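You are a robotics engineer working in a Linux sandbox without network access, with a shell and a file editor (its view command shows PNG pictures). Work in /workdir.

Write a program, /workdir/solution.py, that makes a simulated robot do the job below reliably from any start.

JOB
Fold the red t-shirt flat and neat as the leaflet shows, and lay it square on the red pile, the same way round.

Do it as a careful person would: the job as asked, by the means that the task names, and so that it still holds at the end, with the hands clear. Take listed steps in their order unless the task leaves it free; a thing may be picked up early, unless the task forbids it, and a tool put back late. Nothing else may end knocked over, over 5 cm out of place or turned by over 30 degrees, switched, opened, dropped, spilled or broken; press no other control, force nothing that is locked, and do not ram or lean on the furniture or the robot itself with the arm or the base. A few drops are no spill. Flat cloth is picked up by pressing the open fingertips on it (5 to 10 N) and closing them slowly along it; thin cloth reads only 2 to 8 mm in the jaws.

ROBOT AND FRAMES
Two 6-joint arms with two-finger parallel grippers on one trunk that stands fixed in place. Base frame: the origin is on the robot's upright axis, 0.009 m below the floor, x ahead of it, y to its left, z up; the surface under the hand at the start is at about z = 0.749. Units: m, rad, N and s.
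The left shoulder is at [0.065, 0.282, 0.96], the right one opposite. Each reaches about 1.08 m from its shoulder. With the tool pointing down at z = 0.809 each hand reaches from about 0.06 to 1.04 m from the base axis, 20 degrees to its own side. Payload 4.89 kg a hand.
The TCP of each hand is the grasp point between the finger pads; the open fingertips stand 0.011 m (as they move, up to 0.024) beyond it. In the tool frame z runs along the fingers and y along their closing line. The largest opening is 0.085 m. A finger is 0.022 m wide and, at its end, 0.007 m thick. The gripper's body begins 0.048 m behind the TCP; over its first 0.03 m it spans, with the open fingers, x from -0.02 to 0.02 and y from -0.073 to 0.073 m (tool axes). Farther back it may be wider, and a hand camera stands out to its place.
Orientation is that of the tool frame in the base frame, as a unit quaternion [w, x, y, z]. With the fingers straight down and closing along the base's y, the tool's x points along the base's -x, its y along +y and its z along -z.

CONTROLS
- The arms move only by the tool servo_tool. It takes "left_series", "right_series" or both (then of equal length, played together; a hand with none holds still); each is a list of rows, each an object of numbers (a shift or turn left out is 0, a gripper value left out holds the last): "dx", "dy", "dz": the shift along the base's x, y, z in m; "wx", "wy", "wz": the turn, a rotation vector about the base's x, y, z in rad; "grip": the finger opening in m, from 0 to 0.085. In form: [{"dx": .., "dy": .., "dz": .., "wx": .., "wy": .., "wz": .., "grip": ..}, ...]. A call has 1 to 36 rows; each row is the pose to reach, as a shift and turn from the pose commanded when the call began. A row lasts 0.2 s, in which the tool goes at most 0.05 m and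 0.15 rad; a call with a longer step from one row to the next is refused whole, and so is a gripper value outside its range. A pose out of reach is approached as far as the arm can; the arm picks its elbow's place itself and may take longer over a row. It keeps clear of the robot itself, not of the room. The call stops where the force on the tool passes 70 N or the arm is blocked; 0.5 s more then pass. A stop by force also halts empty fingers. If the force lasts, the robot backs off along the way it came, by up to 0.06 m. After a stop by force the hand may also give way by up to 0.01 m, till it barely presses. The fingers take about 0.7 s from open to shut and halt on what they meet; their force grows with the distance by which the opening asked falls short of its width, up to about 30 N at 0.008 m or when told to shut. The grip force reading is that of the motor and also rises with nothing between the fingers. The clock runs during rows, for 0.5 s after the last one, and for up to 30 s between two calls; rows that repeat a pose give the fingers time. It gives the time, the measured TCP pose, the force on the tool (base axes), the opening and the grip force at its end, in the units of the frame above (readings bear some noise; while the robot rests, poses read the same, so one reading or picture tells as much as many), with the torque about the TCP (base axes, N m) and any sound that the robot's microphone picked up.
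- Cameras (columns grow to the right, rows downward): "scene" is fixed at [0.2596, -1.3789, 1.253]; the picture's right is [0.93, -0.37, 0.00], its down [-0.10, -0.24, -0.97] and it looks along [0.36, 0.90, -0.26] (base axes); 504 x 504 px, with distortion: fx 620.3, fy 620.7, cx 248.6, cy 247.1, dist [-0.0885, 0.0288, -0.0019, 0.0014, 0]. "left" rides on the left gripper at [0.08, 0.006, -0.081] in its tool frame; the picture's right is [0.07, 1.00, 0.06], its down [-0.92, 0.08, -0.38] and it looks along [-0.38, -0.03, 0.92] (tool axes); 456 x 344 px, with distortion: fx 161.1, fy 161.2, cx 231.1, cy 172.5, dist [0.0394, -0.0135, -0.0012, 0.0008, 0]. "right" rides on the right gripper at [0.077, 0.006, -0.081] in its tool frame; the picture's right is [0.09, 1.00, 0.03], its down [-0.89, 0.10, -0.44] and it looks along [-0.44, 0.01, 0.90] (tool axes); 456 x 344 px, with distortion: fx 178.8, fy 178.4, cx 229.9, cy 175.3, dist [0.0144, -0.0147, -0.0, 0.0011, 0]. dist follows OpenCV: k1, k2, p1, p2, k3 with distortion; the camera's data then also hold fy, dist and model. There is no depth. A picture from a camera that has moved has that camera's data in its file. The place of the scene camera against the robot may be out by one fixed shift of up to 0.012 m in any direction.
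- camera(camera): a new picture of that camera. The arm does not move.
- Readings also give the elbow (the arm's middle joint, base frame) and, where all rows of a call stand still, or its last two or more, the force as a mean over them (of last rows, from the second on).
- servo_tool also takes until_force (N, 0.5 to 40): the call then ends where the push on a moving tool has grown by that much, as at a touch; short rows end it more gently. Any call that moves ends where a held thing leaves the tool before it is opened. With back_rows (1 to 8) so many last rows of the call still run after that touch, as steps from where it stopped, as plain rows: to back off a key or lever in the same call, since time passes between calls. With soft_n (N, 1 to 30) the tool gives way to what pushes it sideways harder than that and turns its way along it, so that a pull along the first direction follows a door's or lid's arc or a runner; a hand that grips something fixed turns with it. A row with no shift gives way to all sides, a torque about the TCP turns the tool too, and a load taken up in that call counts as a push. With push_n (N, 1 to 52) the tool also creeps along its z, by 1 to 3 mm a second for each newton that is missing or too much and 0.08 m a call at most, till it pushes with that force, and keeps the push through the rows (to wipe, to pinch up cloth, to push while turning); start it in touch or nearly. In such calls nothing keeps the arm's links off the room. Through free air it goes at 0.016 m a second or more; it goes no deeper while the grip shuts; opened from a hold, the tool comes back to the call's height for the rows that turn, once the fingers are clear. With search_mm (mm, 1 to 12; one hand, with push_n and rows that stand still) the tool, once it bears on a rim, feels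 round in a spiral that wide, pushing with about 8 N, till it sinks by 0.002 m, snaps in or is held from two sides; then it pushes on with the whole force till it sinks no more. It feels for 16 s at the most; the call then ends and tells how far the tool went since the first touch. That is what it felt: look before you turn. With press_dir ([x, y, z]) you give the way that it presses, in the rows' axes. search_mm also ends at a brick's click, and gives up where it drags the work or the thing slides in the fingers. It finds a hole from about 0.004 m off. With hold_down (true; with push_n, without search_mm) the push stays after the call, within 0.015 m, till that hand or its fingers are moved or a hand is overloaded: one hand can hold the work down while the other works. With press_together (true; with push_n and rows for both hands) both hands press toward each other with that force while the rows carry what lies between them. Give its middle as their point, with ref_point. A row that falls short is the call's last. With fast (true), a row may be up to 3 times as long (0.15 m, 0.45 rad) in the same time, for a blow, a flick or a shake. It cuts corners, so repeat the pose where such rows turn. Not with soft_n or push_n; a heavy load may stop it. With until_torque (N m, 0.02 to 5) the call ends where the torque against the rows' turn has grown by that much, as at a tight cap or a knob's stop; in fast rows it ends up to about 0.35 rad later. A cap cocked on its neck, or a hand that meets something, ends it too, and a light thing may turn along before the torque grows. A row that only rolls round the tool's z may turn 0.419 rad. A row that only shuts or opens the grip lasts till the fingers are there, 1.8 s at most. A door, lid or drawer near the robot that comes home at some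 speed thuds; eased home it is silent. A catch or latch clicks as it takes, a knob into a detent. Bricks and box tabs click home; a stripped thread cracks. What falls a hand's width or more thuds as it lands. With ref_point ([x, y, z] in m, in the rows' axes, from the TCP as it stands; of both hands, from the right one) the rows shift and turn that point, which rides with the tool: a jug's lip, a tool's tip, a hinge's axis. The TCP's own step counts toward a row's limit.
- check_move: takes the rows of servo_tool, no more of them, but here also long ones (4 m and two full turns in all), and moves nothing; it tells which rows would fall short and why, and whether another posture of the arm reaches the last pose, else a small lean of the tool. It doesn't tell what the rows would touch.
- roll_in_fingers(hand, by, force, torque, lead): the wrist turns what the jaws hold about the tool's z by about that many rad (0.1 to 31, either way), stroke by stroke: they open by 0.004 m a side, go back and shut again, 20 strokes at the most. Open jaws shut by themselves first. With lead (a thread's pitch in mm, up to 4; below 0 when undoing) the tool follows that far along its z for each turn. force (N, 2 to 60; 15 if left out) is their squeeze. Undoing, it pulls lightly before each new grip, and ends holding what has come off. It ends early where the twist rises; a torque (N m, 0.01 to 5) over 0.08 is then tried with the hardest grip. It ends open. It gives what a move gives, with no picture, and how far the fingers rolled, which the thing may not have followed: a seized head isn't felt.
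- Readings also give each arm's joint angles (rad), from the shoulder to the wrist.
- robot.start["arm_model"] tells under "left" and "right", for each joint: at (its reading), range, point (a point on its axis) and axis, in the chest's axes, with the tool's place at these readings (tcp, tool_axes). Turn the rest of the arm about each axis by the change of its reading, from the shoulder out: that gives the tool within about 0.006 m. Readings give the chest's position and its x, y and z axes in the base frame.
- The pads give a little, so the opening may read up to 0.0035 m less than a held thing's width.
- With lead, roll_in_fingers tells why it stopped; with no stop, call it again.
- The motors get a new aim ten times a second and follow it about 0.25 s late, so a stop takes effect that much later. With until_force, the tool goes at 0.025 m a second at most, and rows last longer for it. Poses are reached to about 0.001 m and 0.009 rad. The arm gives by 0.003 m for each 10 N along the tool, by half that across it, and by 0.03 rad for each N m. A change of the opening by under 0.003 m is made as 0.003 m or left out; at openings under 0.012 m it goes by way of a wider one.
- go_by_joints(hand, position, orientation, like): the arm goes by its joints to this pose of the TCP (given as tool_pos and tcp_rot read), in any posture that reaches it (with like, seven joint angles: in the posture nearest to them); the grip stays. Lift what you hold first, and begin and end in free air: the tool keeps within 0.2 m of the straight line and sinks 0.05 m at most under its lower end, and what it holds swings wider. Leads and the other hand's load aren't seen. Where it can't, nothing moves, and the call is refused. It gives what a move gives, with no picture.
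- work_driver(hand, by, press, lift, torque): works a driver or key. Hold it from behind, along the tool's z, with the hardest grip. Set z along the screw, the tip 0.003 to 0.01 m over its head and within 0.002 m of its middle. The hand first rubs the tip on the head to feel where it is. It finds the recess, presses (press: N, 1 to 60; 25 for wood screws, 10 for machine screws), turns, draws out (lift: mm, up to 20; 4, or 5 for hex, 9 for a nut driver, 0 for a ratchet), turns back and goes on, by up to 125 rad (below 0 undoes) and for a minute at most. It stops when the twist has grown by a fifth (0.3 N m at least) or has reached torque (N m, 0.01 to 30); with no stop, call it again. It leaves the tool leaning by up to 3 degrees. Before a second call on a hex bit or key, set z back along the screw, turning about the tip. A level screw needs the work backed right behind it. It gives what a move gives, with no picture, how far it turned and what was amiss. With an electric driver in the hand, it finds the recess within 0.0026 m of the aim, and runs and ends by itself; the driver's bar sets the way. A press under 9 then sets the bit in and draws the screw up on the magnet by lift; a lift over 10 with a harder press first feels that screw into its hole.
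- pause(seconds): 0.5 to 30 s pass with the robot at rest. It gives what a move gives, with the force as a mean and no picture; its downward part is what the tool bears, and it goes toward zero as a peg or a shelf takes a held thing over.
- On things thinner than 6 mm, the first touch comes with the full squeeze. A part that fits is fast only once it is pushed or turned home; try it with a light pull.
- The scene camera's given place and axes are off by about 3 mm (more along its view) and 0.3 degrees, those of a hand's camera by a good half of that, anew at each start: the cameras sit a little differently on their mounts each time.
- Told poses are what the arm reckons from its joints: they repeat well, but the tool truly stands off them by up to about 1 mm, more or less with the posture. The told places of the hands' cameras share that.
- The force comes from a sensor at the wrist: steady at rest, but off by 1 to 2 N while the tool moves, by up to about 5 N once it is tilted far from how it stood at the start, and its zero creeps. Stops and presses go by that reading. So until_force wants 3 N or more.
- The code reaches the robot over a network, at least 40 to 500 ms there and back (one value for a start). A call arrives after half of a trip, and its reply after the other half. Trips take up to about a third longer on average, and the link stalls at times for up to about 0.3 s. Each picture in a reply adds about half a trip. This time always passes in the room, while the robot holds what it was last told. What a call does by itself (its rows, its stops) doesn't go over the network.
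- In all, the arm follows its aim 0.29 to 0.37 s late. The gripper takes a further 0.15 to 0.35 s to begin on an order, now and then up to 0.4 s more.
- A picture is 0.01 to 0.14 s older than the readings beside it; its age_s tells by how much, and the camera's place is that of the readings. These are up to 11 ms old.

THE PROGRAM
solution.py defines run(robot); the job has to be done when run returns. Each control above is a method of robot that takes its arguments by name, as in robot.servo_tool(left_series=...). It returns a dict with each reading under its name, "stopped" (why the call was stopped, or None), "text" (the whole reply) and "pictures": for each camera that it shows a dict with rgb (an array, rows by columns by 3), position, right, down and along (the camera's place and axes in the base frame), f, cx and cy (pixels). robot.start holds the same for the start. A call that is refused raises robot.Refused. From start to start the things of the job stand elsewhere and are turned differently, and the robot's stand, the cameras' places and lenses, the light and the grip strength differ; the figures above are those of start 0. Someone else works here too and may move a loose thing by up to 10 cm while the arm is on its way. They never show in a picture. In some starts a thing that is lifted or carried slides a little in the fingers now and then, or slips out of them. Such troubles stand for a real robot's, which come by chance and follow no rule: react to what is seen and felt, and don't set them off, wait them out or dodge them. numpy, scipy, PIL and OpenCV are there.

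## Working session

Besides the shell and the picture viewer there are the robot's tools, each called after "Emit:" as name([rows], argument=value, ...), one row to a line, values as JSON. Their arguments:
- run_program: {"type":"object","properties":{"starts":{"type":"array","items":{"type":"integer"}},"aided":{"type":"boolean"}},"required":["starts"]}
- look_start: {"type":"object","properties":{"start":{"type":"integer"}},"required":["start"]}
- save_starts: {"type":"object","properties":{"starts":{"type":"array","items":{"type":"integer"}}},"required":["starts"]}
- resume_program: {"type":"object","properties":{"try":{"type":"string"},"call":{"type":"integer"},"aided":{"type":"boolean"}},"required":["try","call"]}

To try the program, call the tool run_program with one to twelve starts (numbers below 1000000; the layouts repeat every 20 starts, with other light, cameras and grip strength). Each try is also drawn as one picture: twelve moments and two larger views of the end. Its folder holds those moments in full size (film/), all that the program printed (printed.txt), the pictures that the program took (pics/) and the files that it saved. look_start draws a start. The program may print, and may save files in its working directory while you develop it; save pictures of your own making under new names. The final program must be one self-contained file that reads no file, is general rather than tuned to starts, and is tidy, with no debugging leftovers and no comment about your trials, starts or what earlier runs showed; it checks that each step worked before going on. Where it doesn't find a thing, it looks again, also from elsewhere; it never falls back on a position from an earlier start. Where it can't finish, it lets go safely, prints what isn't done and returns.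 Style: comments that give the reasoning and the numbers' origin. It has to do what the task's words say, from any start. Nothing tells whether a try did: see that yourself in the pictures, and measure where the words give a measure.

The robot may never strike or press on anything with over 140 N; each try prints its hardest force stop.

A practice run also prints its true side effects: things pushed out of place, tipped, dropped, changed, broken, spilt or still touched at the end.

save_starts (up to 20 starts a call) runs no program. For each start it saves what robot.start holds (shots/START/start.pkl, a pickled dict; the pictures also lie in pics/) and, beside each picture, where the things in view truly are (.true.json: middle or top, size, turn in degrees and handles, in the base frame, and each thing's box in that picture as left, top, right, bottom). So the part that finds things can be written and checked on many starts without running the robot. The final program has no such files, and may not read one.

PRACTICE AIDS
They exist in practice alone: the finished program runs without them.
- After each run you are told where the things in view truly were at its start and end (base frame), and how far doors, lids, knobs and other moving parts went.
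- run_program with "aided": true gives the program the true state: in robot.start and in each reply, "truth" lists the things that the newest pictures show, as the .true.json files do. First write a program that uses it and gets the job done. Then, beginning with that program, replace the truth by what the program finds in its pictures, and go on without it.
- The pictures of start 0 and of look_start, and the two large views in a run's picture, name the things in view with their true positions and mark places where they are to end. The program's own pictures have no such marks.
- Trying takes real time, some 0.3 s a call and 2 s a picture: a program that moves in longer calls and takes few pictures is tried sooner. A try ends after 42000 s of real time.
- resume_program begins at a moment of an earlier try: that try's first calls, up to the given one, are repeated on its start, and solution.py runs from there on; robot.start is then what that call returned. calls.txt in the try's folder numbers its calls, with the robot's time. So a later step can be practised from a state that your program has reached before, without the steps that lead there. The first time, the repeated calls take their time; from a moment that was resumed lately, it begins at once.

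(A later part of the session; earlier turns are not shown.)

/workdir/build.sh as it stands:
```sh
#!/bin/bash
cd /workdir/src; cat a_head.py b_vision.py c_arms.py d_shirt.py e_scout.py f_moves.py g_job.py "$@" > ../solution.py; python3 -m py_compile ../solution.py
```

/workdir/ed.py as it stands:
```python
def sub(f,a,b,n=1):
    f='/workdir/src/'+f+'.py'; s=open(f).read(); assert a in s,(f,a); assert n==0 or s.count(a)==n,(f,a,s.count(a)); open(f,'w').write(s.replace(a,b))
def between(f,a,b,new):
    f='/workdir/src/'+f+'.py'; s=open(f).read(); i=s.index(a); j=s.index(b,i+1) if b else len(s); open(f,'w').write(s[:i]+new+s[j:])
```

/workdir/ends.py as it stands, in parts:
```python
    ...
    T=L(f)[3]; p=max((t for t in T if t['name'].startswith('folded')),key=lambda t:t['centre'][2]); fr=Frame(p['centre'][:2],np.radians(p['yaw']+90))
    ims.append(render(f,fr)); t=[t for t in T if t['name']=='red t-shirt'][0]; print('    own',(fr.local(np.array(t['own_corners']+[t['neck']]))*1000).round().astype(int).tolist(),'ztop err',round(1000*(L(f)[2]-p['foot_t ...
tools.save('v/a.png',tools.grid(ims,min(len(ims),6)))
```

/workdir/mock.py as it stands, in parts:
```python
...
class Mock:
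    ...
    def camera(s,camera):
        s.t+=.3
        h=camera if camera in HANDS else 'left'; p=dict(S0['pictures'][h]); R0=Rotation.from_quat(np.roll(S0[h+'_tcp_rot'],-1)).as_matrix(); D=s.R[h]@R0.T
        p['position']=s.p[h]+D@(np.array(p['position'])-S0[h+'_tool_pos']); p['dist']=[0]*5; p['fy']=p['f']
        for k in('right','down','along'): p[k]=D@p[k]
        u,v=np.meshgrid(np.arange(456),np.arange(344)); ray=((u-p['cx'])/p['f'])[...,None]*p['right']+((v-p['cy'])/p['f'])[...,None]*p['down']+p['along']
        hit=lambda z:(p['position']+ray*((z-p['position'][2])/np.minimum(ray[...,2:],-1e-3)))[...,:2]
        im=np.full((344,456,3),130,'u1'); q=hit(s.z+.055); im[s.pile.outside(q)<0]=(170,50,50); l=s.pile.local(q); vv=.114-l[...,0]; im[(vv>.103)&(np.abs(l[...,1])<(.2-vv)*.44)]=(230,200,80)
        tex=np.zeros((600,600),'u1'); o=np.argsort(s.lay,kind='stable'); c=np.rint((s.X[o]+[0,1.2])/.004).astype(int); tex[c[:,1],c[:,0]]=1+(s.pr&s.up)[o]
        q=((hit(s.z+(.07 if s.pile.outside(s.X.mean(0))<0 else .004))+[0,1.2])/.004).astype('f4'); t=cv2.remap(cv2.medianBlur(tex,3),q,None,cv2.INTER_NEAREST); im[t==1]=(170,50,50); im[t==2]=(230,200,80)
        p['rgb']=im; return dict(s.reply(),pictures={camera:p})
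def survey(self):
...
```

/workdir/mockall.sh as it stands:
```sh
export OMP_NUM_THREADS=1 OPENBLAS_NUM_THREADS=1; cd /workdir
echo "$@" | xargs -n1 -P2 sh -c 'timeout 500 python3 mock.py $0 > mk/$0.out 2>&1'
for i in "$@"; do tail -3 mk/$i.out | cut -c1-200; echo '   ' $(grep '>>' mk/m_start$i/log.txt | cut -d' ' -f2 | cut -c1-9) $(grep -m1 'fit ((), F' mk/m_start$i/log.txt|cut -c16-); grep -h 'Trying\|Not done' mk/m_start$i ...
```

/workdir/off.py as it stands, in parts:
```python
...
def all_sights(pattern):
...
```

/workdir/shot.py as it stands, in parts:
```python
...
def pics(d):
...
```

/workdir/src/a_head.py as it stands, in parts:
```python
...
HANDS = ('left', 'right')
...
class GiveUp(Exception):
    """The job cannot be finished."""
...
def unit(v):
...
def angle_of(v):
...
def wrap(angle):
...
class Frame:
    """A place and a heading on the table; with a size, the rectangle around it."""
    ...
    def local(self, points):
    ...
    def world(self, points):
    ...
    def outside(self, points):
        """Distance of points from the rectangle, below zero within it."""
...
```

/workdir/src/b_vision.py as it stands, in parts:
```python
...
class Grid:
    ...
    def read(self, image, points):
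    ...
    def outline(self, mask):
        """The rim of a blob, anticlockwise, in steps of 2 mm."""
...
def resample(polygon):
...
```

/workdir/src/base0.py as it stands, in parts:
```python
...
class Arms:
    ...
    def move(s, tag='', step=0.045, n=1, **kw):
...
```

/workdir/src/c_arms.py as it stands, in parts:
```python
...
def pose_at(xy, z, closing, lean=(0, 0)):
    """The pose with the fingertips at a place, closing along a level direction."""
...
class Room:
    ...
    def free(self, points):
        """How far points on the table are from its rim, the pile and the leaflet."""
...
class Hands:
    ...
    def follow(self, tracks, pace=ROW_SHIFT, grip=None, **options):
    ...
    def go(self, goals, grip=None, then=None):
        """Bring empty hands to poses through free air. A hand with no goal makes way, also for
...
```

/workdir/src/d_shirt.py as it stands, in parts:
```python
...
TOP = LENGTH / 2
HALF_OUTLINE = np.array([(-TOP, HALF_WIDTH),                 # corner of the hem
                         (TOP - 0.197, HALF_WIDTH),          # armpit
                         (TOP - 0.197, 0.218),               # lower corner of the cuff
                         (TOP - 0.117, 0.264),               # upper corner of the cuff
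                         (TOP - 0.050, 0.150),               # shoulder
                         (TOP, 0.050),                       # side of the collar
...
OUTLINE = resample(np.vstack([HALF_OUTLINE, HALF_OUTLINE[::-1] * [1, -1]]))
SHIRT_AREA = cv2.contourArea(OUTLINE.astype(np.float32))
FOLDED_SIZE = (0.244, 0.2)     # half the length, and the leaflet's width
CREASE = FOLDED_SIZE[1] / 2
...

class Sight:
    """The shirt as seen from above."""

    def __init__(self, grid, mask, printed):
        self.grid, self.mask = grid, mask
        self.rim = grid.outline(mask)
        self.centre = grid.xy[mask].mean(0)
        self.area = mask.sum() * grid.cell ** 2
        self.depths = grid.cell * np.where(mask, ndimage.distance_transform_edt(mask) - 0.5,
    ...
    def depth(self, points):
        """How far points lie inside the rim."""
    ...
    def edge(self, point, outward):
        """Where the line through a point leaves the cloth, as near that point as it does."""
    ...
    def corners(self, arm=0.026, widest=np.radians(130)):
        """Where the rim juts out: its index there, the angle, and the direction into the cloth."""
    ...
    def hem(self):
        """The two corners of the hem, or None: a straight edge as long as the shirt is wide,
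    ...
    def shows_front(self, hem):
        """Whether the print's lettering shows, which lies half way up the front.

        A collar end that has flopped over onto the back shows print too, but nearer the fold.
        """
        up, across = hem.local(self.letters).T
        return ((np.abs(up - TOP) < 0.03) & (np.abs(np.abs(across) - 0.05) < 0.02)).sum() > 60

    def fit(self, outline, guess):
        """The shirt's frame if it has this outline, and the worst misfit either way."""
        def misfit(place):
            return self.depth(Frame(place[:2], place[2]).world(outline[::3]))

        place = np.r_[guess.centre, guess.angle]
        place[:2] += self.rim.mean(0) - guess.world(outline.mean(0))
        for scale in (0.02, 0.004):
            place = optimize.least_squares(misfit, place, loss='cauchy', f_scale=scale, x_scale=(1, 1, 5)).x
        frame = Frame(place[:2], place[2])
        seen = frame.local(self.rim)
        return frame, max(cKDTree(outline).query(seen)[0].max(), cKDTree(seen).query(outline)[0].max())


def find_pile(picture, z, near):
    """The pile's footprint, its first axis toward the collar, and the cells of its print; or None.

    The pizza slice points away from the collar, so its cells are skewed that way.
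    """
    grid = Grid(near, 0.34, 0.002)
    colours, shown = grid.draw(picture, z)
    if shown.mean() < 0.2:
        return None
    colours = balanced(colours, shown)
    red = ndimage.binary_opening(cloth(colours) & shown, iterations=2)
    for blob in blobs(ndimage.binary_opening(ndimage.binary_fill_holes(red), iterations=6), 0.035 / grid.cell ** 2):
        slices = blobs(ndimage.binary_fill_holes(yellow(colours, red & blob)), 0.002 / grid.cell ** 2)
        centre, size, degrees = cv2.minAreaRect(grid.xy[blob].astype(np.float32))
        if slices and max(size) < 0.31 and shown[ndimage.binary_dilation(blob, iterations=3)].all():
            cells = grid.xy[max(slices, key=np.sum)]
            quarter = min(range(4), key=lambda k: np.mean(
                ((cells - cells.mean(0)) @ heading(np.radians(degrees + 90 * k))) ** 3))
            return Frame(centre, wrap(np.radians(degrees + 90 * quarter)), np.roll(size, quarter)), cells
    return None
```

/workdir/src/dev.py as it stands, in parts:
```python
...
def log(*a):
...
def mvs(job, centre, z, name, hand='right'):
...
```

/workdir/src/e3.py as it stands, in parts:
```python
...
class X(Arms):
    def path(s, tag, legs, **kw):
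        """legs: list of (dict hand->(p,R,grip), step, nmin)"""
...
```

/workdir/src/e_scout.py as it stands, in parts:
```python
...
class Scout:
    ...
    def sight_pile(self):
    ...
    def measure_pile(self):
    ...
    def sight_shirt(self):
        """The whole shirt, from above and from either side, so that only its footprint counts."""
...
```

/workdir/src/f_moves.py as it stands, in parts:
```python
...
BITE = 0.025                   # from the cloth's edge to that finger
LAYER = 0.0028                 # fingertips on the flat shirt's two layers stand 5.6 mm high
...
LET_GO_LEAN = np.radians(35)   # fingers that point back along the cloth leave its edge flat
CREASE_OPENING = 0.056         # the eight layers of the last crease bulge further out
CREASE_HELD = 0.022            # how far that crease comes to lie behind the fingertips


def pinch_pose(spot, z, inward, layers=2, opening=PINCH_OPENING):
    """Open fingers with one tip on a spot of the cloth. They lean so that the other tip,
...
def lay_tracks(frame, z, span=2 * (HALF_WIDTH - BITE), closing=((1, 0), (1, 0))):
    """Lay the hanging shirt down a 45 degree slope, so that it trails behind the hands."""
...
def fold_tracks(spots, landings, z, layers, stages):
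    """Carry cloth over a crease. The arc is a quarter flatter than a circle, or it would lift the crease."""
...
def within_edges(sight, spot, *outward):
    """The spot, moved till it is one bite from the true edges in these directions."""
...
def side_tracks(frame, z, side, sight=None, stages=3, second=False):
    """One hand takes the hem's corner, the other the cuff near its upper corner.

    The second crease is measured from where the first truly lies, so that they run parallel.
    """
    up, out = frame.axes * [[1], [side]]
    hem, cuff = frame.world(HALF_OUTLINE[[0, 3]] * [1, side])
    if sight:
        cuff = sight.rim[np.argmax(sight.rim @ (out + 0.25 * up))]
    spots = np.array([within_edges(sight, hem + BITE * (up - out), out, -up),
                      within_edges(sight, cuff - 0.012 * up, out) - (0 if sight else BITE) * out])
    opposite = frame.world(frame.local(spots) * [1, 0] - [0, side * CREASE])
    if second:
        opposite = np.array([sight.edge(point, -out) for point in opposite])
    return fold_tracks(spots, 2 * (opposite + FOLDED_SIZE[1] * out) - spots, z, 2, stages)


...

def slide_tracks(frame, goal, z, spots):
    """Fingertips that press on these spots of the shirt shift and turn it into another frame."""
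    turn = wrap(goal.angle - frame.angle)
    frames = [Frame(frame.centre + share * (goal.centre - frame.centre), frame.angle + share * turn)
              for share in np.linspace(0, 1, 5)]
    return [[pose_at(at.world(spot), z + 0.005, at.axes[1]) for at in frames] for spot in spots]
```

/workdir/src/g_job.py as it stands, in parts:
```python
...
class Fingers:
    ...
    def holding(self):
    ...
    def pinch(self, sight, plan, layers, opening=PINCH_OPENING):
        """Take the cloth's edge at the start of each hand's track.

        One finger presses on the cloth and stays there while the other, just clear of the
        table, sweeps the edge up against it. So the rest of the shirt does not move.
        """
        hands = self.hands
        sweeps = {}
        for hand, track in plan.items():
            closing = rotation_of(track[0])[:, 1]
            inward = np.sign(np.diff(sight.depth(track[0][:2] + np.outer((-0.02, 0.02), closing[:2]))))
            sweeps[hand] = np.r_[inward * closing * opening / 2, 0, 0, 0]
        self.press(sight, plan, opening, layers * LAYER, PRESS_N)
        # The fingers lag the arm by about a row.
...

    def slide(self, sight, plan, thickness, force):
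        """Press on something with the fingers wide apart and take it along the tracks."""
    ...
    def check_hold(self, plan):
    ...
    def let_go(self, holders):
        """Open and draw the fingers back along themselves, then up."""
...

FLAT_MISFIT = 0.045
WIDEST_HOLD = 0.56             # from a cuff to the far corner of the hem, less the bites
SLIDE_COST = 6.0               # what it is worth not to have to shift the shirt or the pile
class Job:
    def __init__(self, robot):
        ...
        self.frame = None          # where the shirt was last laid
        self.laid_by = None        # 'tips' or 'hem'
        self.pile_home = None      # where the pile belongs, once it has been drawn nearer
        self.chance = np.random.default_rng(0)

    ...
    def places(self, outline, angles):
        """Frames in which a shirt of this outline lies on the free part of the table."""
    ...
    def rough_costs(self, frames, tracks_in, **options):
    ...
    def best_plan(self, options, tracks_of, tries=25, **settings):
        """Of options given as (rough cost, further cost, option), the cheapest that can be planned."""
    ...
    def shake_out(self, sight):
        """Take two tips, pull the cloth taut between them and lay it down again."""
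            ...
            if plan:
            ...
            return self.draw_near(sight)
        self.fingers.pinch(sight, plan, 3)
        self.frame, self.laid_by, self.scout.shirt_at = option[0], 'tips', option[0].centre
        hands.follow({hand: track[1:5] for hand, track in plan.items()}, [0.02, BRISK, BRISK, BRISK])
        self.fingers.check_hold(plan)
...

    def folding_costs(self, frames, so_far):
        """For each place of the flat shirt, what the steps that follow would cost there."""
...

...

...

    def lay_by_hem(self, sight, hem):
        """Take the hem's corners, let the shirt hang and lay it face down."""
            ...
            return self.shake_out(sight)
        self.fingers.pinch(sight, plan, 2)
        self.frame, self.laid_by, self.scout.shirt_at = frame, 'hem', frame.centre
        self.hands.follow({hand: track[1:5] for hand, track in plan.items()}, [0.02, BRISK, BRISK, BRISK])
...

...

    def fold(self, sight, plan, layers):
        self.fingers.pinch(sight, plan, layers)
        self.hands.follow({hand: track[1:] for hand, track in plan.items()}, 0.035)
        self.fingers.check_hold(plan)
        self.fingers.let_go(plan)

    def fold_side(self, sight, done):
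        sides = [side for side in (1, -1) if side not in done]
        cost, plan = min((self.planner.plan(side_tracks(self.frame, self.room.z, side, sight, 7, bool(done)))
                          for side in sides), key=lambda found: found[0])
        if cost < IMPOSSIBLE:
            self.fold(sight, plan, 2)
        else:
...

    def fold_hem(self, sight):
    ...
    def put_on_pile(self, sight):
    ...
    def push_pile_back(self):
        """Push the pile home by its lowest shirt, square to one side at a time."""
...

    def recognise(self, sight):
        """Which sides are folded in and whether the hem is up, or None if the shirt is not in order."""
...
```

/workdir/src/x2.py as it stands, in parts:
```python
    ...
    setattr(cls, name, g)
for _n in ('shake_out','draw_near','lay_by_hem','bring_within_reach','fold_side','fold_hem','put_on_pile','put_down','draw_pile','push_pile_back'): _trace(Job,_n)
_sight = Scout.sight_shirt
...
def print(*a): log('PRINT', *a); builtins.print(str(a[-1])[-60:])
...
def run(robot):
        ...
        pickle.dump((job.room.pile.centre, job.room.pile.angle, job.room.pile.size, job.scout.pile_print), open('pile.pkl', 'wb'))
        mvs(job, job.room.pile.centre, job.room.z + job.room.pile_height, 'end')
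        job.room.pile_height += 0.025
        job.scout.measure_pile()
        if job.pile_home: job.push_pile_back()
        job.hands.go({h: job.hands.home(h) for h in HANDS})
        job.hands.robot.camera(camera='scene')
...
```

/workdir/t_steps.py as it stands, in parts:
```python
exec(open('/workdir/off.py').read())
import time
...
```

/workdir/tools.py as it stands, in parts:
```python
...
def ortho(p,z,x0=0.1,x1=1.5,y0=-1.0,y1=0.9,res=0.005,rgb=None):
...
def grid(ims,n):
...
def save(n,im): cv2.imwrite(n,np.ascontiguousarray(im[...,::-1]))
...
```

View /workdir/v/a.png

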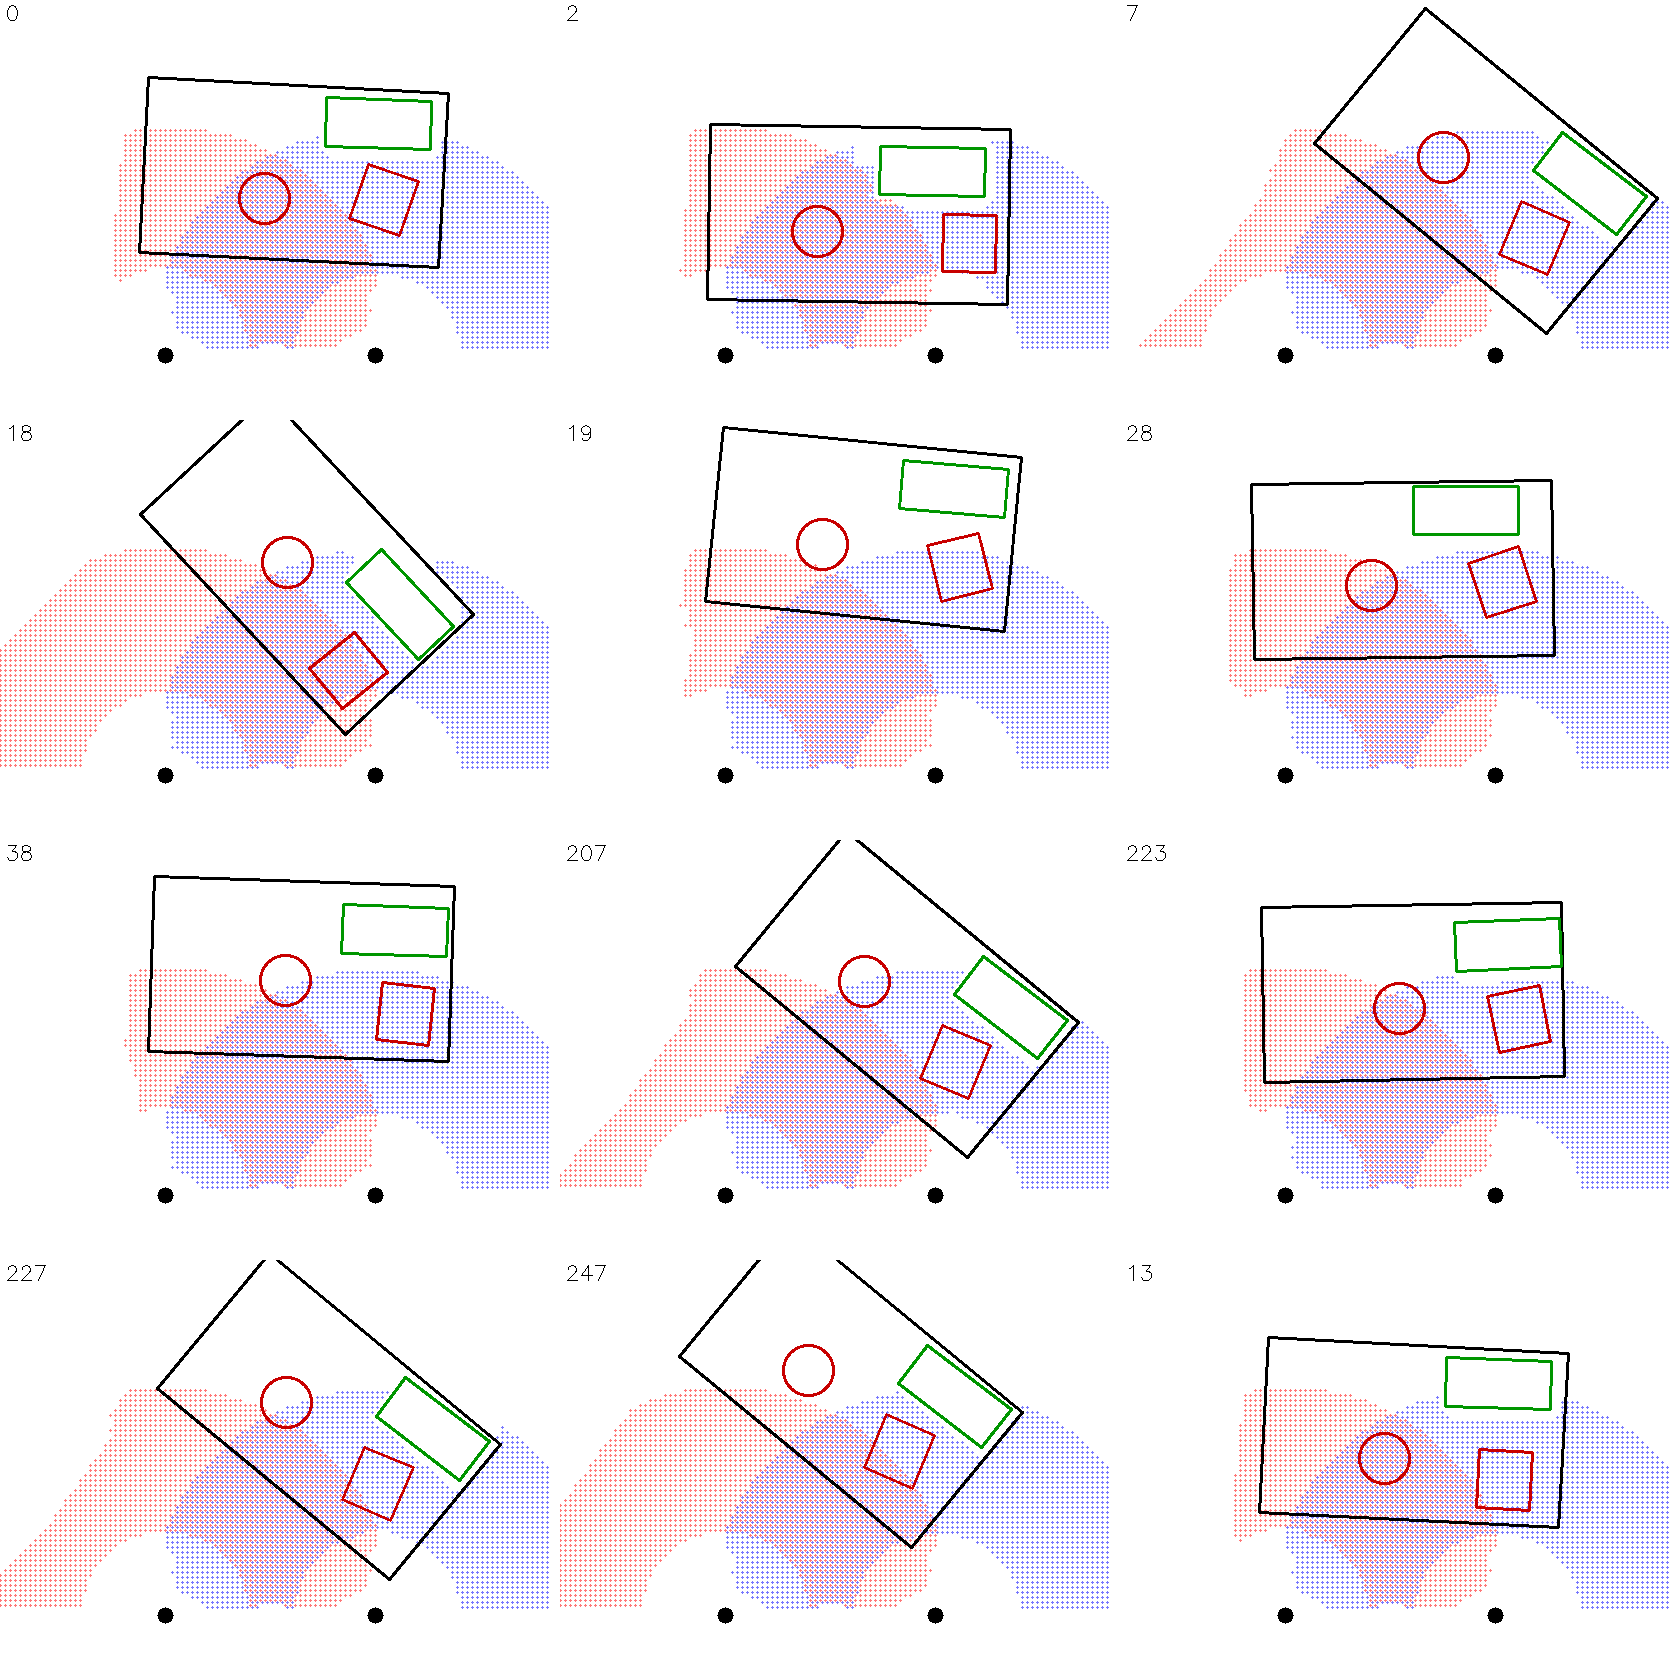

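```bash
cd /workdir && cp -r src src_bak2 && python3 - <<'E'
from ed import *
between('d_shirt','FOLDED_SIZE = (0.244','class Sight','''FOLDED_SIZE = (0.236, 0.2)     # half the length less what the crease takes up; the leaflet's width
TAPER = 0.045


def crease(along):
    """How far a side crease lies from the middle. The creases close in toward the hem, because the
    narrow flaps there unroll by some 2 cm when the folded shirt is turned over."""
    return 0.096 + TAPER * along


def folded_outline(sides, halved=False):
    """The outline with these sides (1: left, -1: right) folded in, and the hem up if halved."""
    if halved:
        return resample(Frame((TOP / 2, 0), 0, FOLDED_SIZE).corners())
    along, across = OUTLINE.T
    for side in sides:
        across = side * np.minimum(side * across, crease(along))
    return resample(np.c_[along, across])


def sleeveless(points):
    """An outline cut off at the shoulders: a sleeve that lies turned in is folded away just as well."""
    widest = np.where(points[:, 0] > 0, HALF_OUTLINE[4, 1], np.inf)
    return np.c_[points[:, 0], points[:, 1].clip(-widest, widest)]


''')
between('d_shirt','        def misfit(place):','def find_pile','''        body = sleeveless(outline)
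        firm = outline[(body == outline).all(1)][::3]

        def misfit(place):
            return self.depth(Frame(place[:2], place[2]).world(firm))

        place = np.r_[guess.centre, guess.angle]
        place[:2] += self.rim.mean(0) - guess.world(outline.mean(0))
        for scale in (0.02, 0.004):
            place = optimize.least_squares(misfit, place, loss='cauchy', f_scale=scale, x_scale=(1, 1, 5)).x
        frame = Frame(place[:2], place[2])
        seen = sleeveless(frame.local(self.rim))
        return frame, max(cKDTree(body).query(seen)[0].max(), cKDTree(seen).query(body)[0].max())


''')
between('f_moves','    opposite = frame.world(frame.local(spots)','def slide_tracks','''    along = frame.local(spots)[:, 0]
    opposite = frame.world(np.c_[along, -side * crease(along)])
    if second:
        opposite = np.array([sight.edge(point, -out) for point in opposite])
    across = unit(out - TAPER * up)
    beyond = (spots - opposite) @ across - 2 * crease(along)
    return fold_tracks(spots, spots - 2 * np.outer(beyond, across), z, 2, stages)


def hem_tracks(frame, z, sight=None, stages=3):
    """Both hands take the hem by the creases and lay it level with the collar's top."""
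    spots = np.array([within_edges(sight, frame.world((BITE - TOP, side * (crease(-TOP) - BITE))),
                                   side * frame.axes[1], -frame.axes[0]) for side in (1, -1)])
    landings = frame.world(np.c_[np.full(2, TOP - BITE), frame.local(spots)[:, 1]])
    return fold_tracks(spots, landings, z, 4, stages)


def lift_tracks(frame, z, sight=None):
    """Peel the folded shirt off the table by its last crease, where the fingers clamp the flaps too."""
    up, left = frame.axes
    spots = [within_edges(sight, frame.world((BITE, side * CREASE_SPAN / 2)), -up, side * left) for side in (1, -1)]
    return [[pinch_pose(spot, z, up, 4, CREASE_OPENING)]
            + [pose_at(spot + along * up, z + height, up) for along, height in ((0.04, 0.13), (0.16, 0.3))]
            for spot in spots]


def pile_tracks(pile, z, span=CREASE_SPAN):
    """Draw the hanging shirt from the pile's far edge to its near one, which turns it over."""
    hang = TOP - CREASE_HELD
    stages = ((hang - 0.11, hang + 0.03, 0), (hang + 0.01, hang + 0.018, 0), (hang / 2 + 0.005, hang / 2 + 0.014, 0.3),
              (0.025, 0.04, 0.85), (0, 0.02, 1))
    return [[pose_at(pile.world((CREASE_HELD - FOLDED_SIZE[0] / 2 + along, side * span / 2)), z + height,
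                     -pile.axes[0], share * 0.5 * LET_GO_LEAN * pile.axes[0]) for along, height, share in stages]
            for side in (-1, 1)]


''')
sub('f_moves',"behind the fingertips\n","behind the fingertips\nCREASE_SPAN = FOLDED_SIZE[1] - 2 * BITE\n")
E
grep -n "CREASE\b" src/[a-g]_*.py; cat > t_fit.py <<'E'
exec(open('/workdir/off.py').read())
ims=[]
for f in sys.argv[1:]:
  for name,job,s in all_sights(f):
    h=s.hem()
    if h is None or s.area<.11: continue
    ly=Frame(h.mean(0),angle_of(h[1]-h[0])+np.pi/2); fr,m=s.fit(OUTLINE,Frame(ly.world((TOP,0)),ly.angle))
    z=job.room.z; c=s.centre; half=.36; res=half/110; A=dict(x0=c[0]-half,x1=c[0]+half,y0=c[1]-half,y1=c[1]+half,res=res)
    im=tools.ortho(job.pics[-1],z+.005,**A); px=lambda q:np.stack([(A['y1']-np.array(q)[...,1])/res,(A['x1']-np.array(q)[...,0])/res],-1).round().astype(int)
    for q in px(fr.world(OUTLINE[::3])): cv2.circle(im,tuple(q),0,(0,255,0))
    for j,q in enumerate(job.truth['own_corners']+[job.truth['neck']]): cv2.circle(im,tuple(px(q)),2,(0,0,255),-1)
    up,ac=ly.local(s.letters).T
    cv2.putText(im,f'{name} {m*1000:.0f} L{((np.abs(up-TOP)<.03)&(np.abs(np.abs(ac)-.05)<.02)).sum()}',(3,14),0,.45,(255,255,0),1); ims.append(im)
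tools.save('v/a.png',tools.grid(ims,8))
E
python3 t_fit.py 'runs/01[0-9]*/pk/*.sight' 'runs/025*/pk/*.sight' 2>&1 | tail -3
```

```text
src/g_job.py:6:WHOLE_CREASE = 0.005           # all eight layers read 6 to 7.5 mm in the jaws, four under 4 mm
src/g_job.py:324:        if min(map(hands.width, plan)) < WHOLE_CREASE:
```

View /workdir/v/a.png

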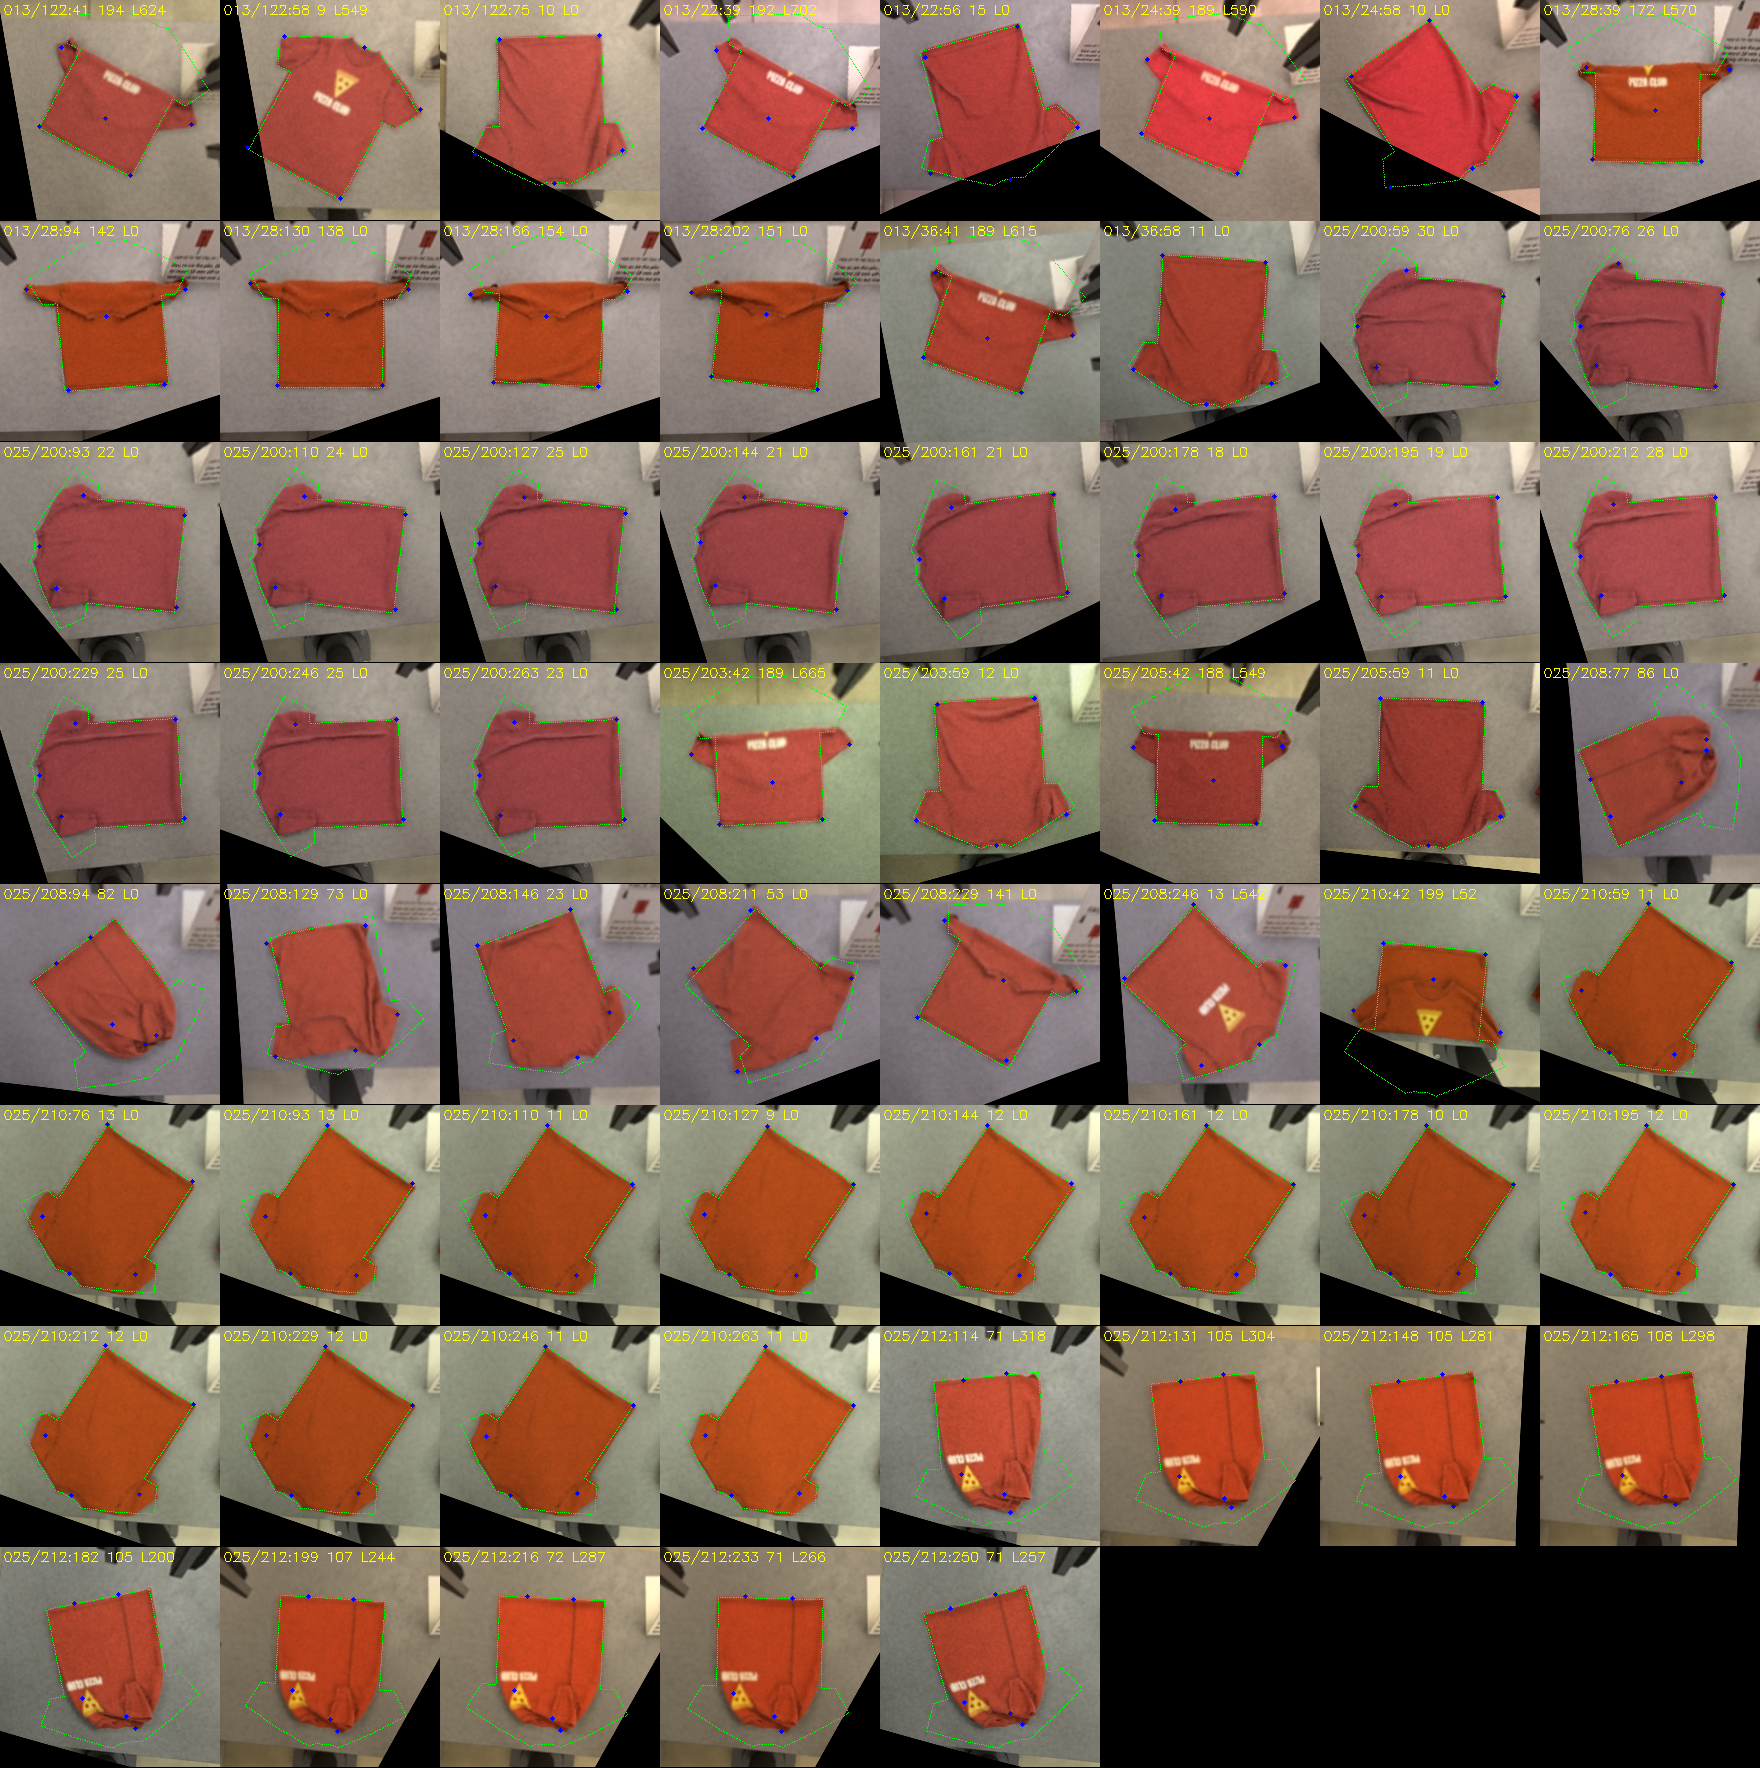

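```bash
cd /workdir && python3 - <<'E'
from ed import *
between('d_shirt',"        A collar end that has flopped","    def fit(",'''        A collar end that has flopped over onto the back shows print too, but with the pizza
        nearer the hem. The counted part of the lettering covers some 550 cells.
        """
        up, across = hem.local(self.letters).T
        in_place = (np.abs(up - TOP) < 0.03) & (np.abs(np.abs(across) - 0.05) < 0.02)
        return in_place.sum() - (hem.local(self.pizza)[:, 0] < TOP - 0.03).sum() > 200

''')
sub('g_job','''        sweeps = {}
        for hand, track in plan.items():
''','''        sweeps = dict.fromkeys(plan, np.zeros(6))
        for hand, track in plan.items() if sight else ():
''')
sub('g_job','''So the rest of the shirt does not move.
''','''So the rest of the shirt does not move. With no
        sight of an edge, both fingers close on the spot between them.
''')
sub('g_job','FLAT_MISFIT = 0.045\n','FOLDED_HEIGHT = 0.025\n')
sub('g_job','''        self.laid_by = None        # 'tips' or 'hem'
''','''        self.laid_by = None        # 'tips' or 'hem'
        self.hem_lays = 0          # since the last shake
''')
sub('g_job','''        self.fingers.pinch(sight, plan, 3)
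        self.frame, self.laid_by, self.scout.shirt_at = option[0], 'tips', option[0].centre
''','''        self.hem_lays = 0
        self.fingers.pinch(sight, plan, 3)
        self.frame, self.laid_by, self.scout.shirt_at = option[0], 'tips', option[0].centre
''')
sub('g_job','''        self.fingers.pinch(sight, plan, 2)
''','''        self.hem_lays += 1
        self.fingers.pinch(sight, plan, 2)
''')
sub('g_job','''    def folding_costs(self''','''    def trail(self, hand):
        """Lay a shirt that hangs from one hand down at length, where both its ends can be taken."""
        z = self.room.z
        frames = self.places(resample(Frame((0, 0), 0, (0.64, 0.24)).corners()),
                             self.room.table.angle + np.radians(np.arange(0, 360, 30)))
        ends = self.rough_costs(frames, lambda frame, z: [
            [pinch_pose(frame.world((end * TOP, 0)), z, -end * frame.axes[0])] for end in (1, -1)])
        plan, frame = self.best_plan(
            [(cost, 1 - 5 * self.room.free(frame.centre), frame) for cost, frame in zip(ends, frames)],
            lambda frame: lay_tracks(frame, z, 0)[:1], pressed=(), orders=[(hand,)])
        if not plan:
            raise GiveUp('there is no place within reach to lay the shirt down')
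        self.laid_by, self.hem_lays, self.scout.shirt_at = None, 0, frame.centre
        self.hands.go({hand: plan[hand][0]}, None, plan)
        self.hands.follow({hand: plan[hand][1:]})
        self.fingers.let_go(plan)

    def folding_costs(self''')
between('g_job','    def fold(self','    def fold_side','''    def fold(self, sight, plan, layers):
        self.fingers.pinch(sight, plan, layers)
        try:
            self.hands.follow({hand: track[1:] for hand, track in plan.items()}, 0.035)
            self.fingers.check_hold(plan)
        except Setback:
            # Taking back what is still held leaves the shirt as it lay.
            self.hands.follow({hand: track[1::-1] for hand, track in plan.items()}, 0.035)
            raise
        self.fingers.let_go(plan)

''')
between('g_job','    def recognise(self',None,'''    def lies_neatly(self):
        """Whether the shirt on the pile shows its print in the middle and upright, and nothing juts out."""
        bare = self.room.pile
        try:
            pile, pizza = self.scout.sight_pile()
        except Setback:
            return False
        shift = np.abs(bare.local(pizza.mean(0)) - bare.local(self.scout.pile_print.mean(0))).max()
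        jut = bare.outside(pile.corners()).max()
        print(f'On the pile: the print is {shift * 1000:.0f} mm off, a corner juts out by {jut * 1000:.0f} mm.')
        return shift < 0.03 and jut < 0.04 and abs(wrap(pile.angle - bare.angle)) < np.radians(12)

    def take_off_pile(self):
        room = self.room
        plan = self.plan([[pose_at(room.pile.centre, room.z + room.pile_height + up, room.pile.axes[1]) for up in (0, 0.3)]],
                         turns=(0, 0.8, -0.8))
        self.fingers.pinch(None, plan, room.pile_height / LAYER, CREASE_OPENING)
        room.pile_height -= FOLDED_HEIGHT
        self.hands.follow({hand: track[1:] for hand, track in plan.items()})
        self.trail(*plan)

    # The whole job

    def recognise(self, sight):
        """Which sides are folded in and whether the hem is up, or None if the shirt is not in order.

        A well laid shirt fits within 15 mm, and a twisted one not within 50.
        """
        best = (0.035, None, self.frame)
        for state in (((), False), ((1,), False), ((-1,), False), ((1, -1), False), ((1, -1), True)):
            outline = folded_outline(*state)
            if self.laid_by == 'hem' and abs(sight.area / cv2.contourArea(outline.astype(np.float32)) - 1) < 0.25:
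                frame, misfit = sight.fit(outline, self.frame)
                log('fit', state, round(misfit, 3), frame.centre, round(np.degrees(frame.angle), 1))
                if misfit < best[0]:
                    best = (misfit, state, frame)
        misfit, state, self.frame = best
        return None if state and not state[0] and misfit > 0.02 and self.hem_lays < 2 else state

    def step(self):
        """Look at the shirt and do what it needs next. True once it is on the pile."""
        sight = self.scout.sight_shirt()
        state = self.recognise(sight)
        if not state or not state[1] and sight.shows_front(Frame(self.frame.world((-TOP, 0)), self.frame.angle)):
            # What two lays by the hem have not straightened is twisted, and a third would not help.
            hem = sight.hem() if self.hem_lays < 2 + bool(state) else None
            if hem is None:
                self.shake_out(sight)
            else:
                self.lay_by_hem(sight, hem)
        elif len(state[0]) < 2:
            self.fold_side(sight, state[0])
        elif not state[1]:
            self.fold_hem(sight)
        elif self.put_on_pile(sight):
            self.room.pile_height += FOLDED_HEIGHT
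            if self.lies_neatly():
                return True
            self.take_off_pile()
        return False

    def put_down(self):
        """Lay whatever is still held on the free part of the table and let go of it."""
        hands, room = self.hands, self.room
        high = [hand for hand in self.fingers.holding()
                if hands.pose[hand][2] > room.z + 0.06 or room.free(hands.pose[hand]) < 0]
        keeper = max(high, key=hands.width, default=None)
        self.fingers.let_go([hand for hand in HANDS if hand != keeper])
        if keeper:
            self.trail(keeper)

    def do(self):
        self.scout.survey()
        upset = False
        for _ in range(40):
            try:
                if upset:
                    self.put_down()
                upset = False
                if self.step():
                    return
            except Setback as setback:
                print('Trying again:', setback)
                upset = True
        raise GiveUp('the shirt did not come out folded')
''')
E
cat > src/x7.py <<'E'

# slide experiments
def xslide(job, sight, shift, deg, spots, thick, about=(0, 0), force=5):
    f = job.frame; a = f.angle + np.radians(deg)
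    goal = Frame(f.world(about) + shift - Frame((0, 0), a).world(about), a)
    plan = job.plan(slide_tracks(f, goal, job.room.z, spots), pressed=range(5), turns=(0, 0.7, -0.7))
    log('XSLIDE', shift, deg, goal.centre, np.degrees(goal.angle))
    job.fingers.slide(sight, plan, thick, force)
    job.frame, job.scout.shirt_at = goal, goal.world(about)
_step = Job.step
def _xstep(self):
    self.k = getattr(self, 'k', 0) + 1
    todo = EXP.get(START, {}).get(self.k)
    if not todo: return _step(self)
    sight = self.scout.sight_shirt(); self.recognise(sight)
    if self.k == 1: self.frame = Frame(sight.centre, 0)
    xslide(self, sight, *todo)
Job.step = _xstep
Job.take_off_pile = lambda self: (_ for _ in ()).throw(GiveUp('not neat'))
_ln = Job.lies_neatly
Job.lies_neatly = lambda self: (log('neat', _ln(self)), True)[1]
EXP = {303: {1: ((-.05, .08), 0, [(0, 0)], .045), 3: ((.12, 0.04), 0, [(0.1, .12), (0.1, -.12)], .0056),
             4: ((-.08, 0.06), 45, [(0.03, .12), (0.03, -.12)], .0056), 7: ((0, 0), -60, [(0.14, 0), (-0.12, 0)], .011),
             9: ((0, -.05), 25, [(TOP / 2, 0)], .02, (TOP / 2, 0))}}
E
python3 - <<'E'
import sys; sys.path.insert(0,'/workdir')
from ed import *
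sub('x2',"""        mvs(job, job.room.pile.centre, job.room.z + job.room.pile_height, 'end')
        job.room.pile_height += 0.025
        job.scout.measure_pile()
        if job.pile_home: job.push_pile_back()
""","""        mvs(job, job.room.pile.centre, job.room.z + job.room.pile_height - FOLDED_HEIGHT, 'end')
        if job.pile_home:
            job.push_pile_back()
            mvs(job, job.room.pile.centre, job.room.z + job.room.pile_height - FOLDED_HEIGHT, 'end2')
""")
sub('x2',"'put_down',","'put_down','trail','take_off_pile',")
E
./build.sh dev.py x2.py x7.py; sed -i 's/tex\[c\[:,1\],c\[:,0\]\]=1+(s.pr&s.up)\[o\]/tex[c[:,1],c[:,0]]=1+((s.pr\&s.up)*(1+(TOP-s.M[:,0]>.21)))[o]/; s/im\[t==2\]=(230,200,80)/im[t==2]=(230,200,80); im[t==3]=(230,225,225)/' mock.py; python3 mock.py 203 303 | cut -c1-200; grep '>>\|XSL\|PRINT\|neat\|On the\|Trying\|Not done' mk/m_start303/log.txt | cut -c1-120; ./mockall.sh 0 2
```

```text
room 203 sim 354 awake 113 cpu 67 on pile [-0.121 -0.105] [0.121 0.105]
XSLIDE (-0.05, 0.08) 0 [0.607 0.094] 0.0
>> shake_out cpu=3
XSLIDE (0.12, 0.04) 0 [0.853 0.209] 181.0
XSLIDE (-0.08, 0.06) 45 [0.773 0.269] 226.0
>> lay_by_hem cpu=13
>> fold_side cpu=39
XSLIDE (0, 0) -60 [0.638 0.049] 120.73371086415807
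>> fold_side cpu=43
XSLIDE (0, -0.05) 25 [0.676 0.034] 145.8666667347683
>> fold_hem cpu=46
>> bring_within_reach cpu=46
>> fold_hem cpu=63
>> put_on_pile cpu=64
On the pile: the print is 7 mm off, a corner juts out by 7 mm.
neat True
room 0 sim 317 awake 101 cpu 73 on pile [-0.12  -0.106] [0.121 0.104]
    shake_out lay_by_he fold_side fold_side bring_wit fold_side fold_hem bring_wit fold_hem put_on_pi draw_pile push_pile 0.006 [ 0.711 -0.03 ] 207.5
room 2 sim 204 awake 76 cpu 34 on pile [-0.122 -0.104] [0.121 0.106]
    shake_out lay_by_he fold_side fold_side fold_hem put_on_pi 0.007 [0.543 0.007] 208.4
```

Emit:
save_starts(starts=[300,301,302,303,304,305,306,307,308,309,310,311,312,313,314,315,316,317,318,319])

```text
shots/300: start.pkl, pics/000_scene.true.json, pics/000_right.true.json, pics/000_left.true.json
shots/301: start.pkl, pics/000_scene.true.json, pics/000_right.true.json, pics/000_left.true.json
shots/302: start.pkl, pics/000_scene.true.json, pics/000_right.true.json, pics/000_left.true.json
shots/303: start.pkl, pics/000_scene.true.json, pics/000_right.true.json, pics/000_left.true.json
shots/304: start.pkl, pics/000_scene.true.json, pics/000_right.true.json, pics/000_left.true.json
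shots/305: start.pkl, pics/000_scene.true.json, pics/000_right.true.json, pics/000_left.true.json
shots/306: start.pkl, pics/000_scene.true.json, pics/000_right.true.json, pics/000_left.true.json
shots/307: start.pkl, pics/000_scene.true.json, pics/000_right.true.json, pics/000_left.true.json
shots/308: start.pkl, pics/000_scene.true.json, pics/000_right.true.json, pics/000_left.true.json
shots/309: start.pkl, pics/000_scene.true.json, pics/000_right.true.json, pics/000_left.true.json
shots/310: start.pkl, pics/000_scene.true.json, pics/000_right.true.json, pics/000_left.true.json
shots/311: start.pkl, pics/000_scene.true.json, pics/000_right.true.json, pics/000_left.true.json
shots/312: start.pkl, pics/000_scene.true.json, pics/000_right.true.json, pics/000_left.true.json
shots/313: start.pkl, pics/000_scene.true.json, pics/000_right.true.json, pics/000_left.true.json
shots/314: start.pkl, pics/000_scene.true.json, pics/000_right.true.json, pics/000_left.true.json
shots/315: start.pkl, pics/000_scene.true.json, pics/000_right.true.json, pics/000_left.true.json
shots/316: start.pkl, pics/000_scene.true.json, pics/000_right.true.json, pics/000_left.true.json
shots/317: start.pkl, pics/000_scene.true.json, pics/000_right.true.json, pics/000_left.true.json
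shots/318: start.pkl, pics/000_scene.true.json, pics/000_right.true.json, pics/000_left.true.json
shots/319: start.pkl, pics/000_scene.true.json, pics/000_right.true.json, pics/000_left.true.json
```

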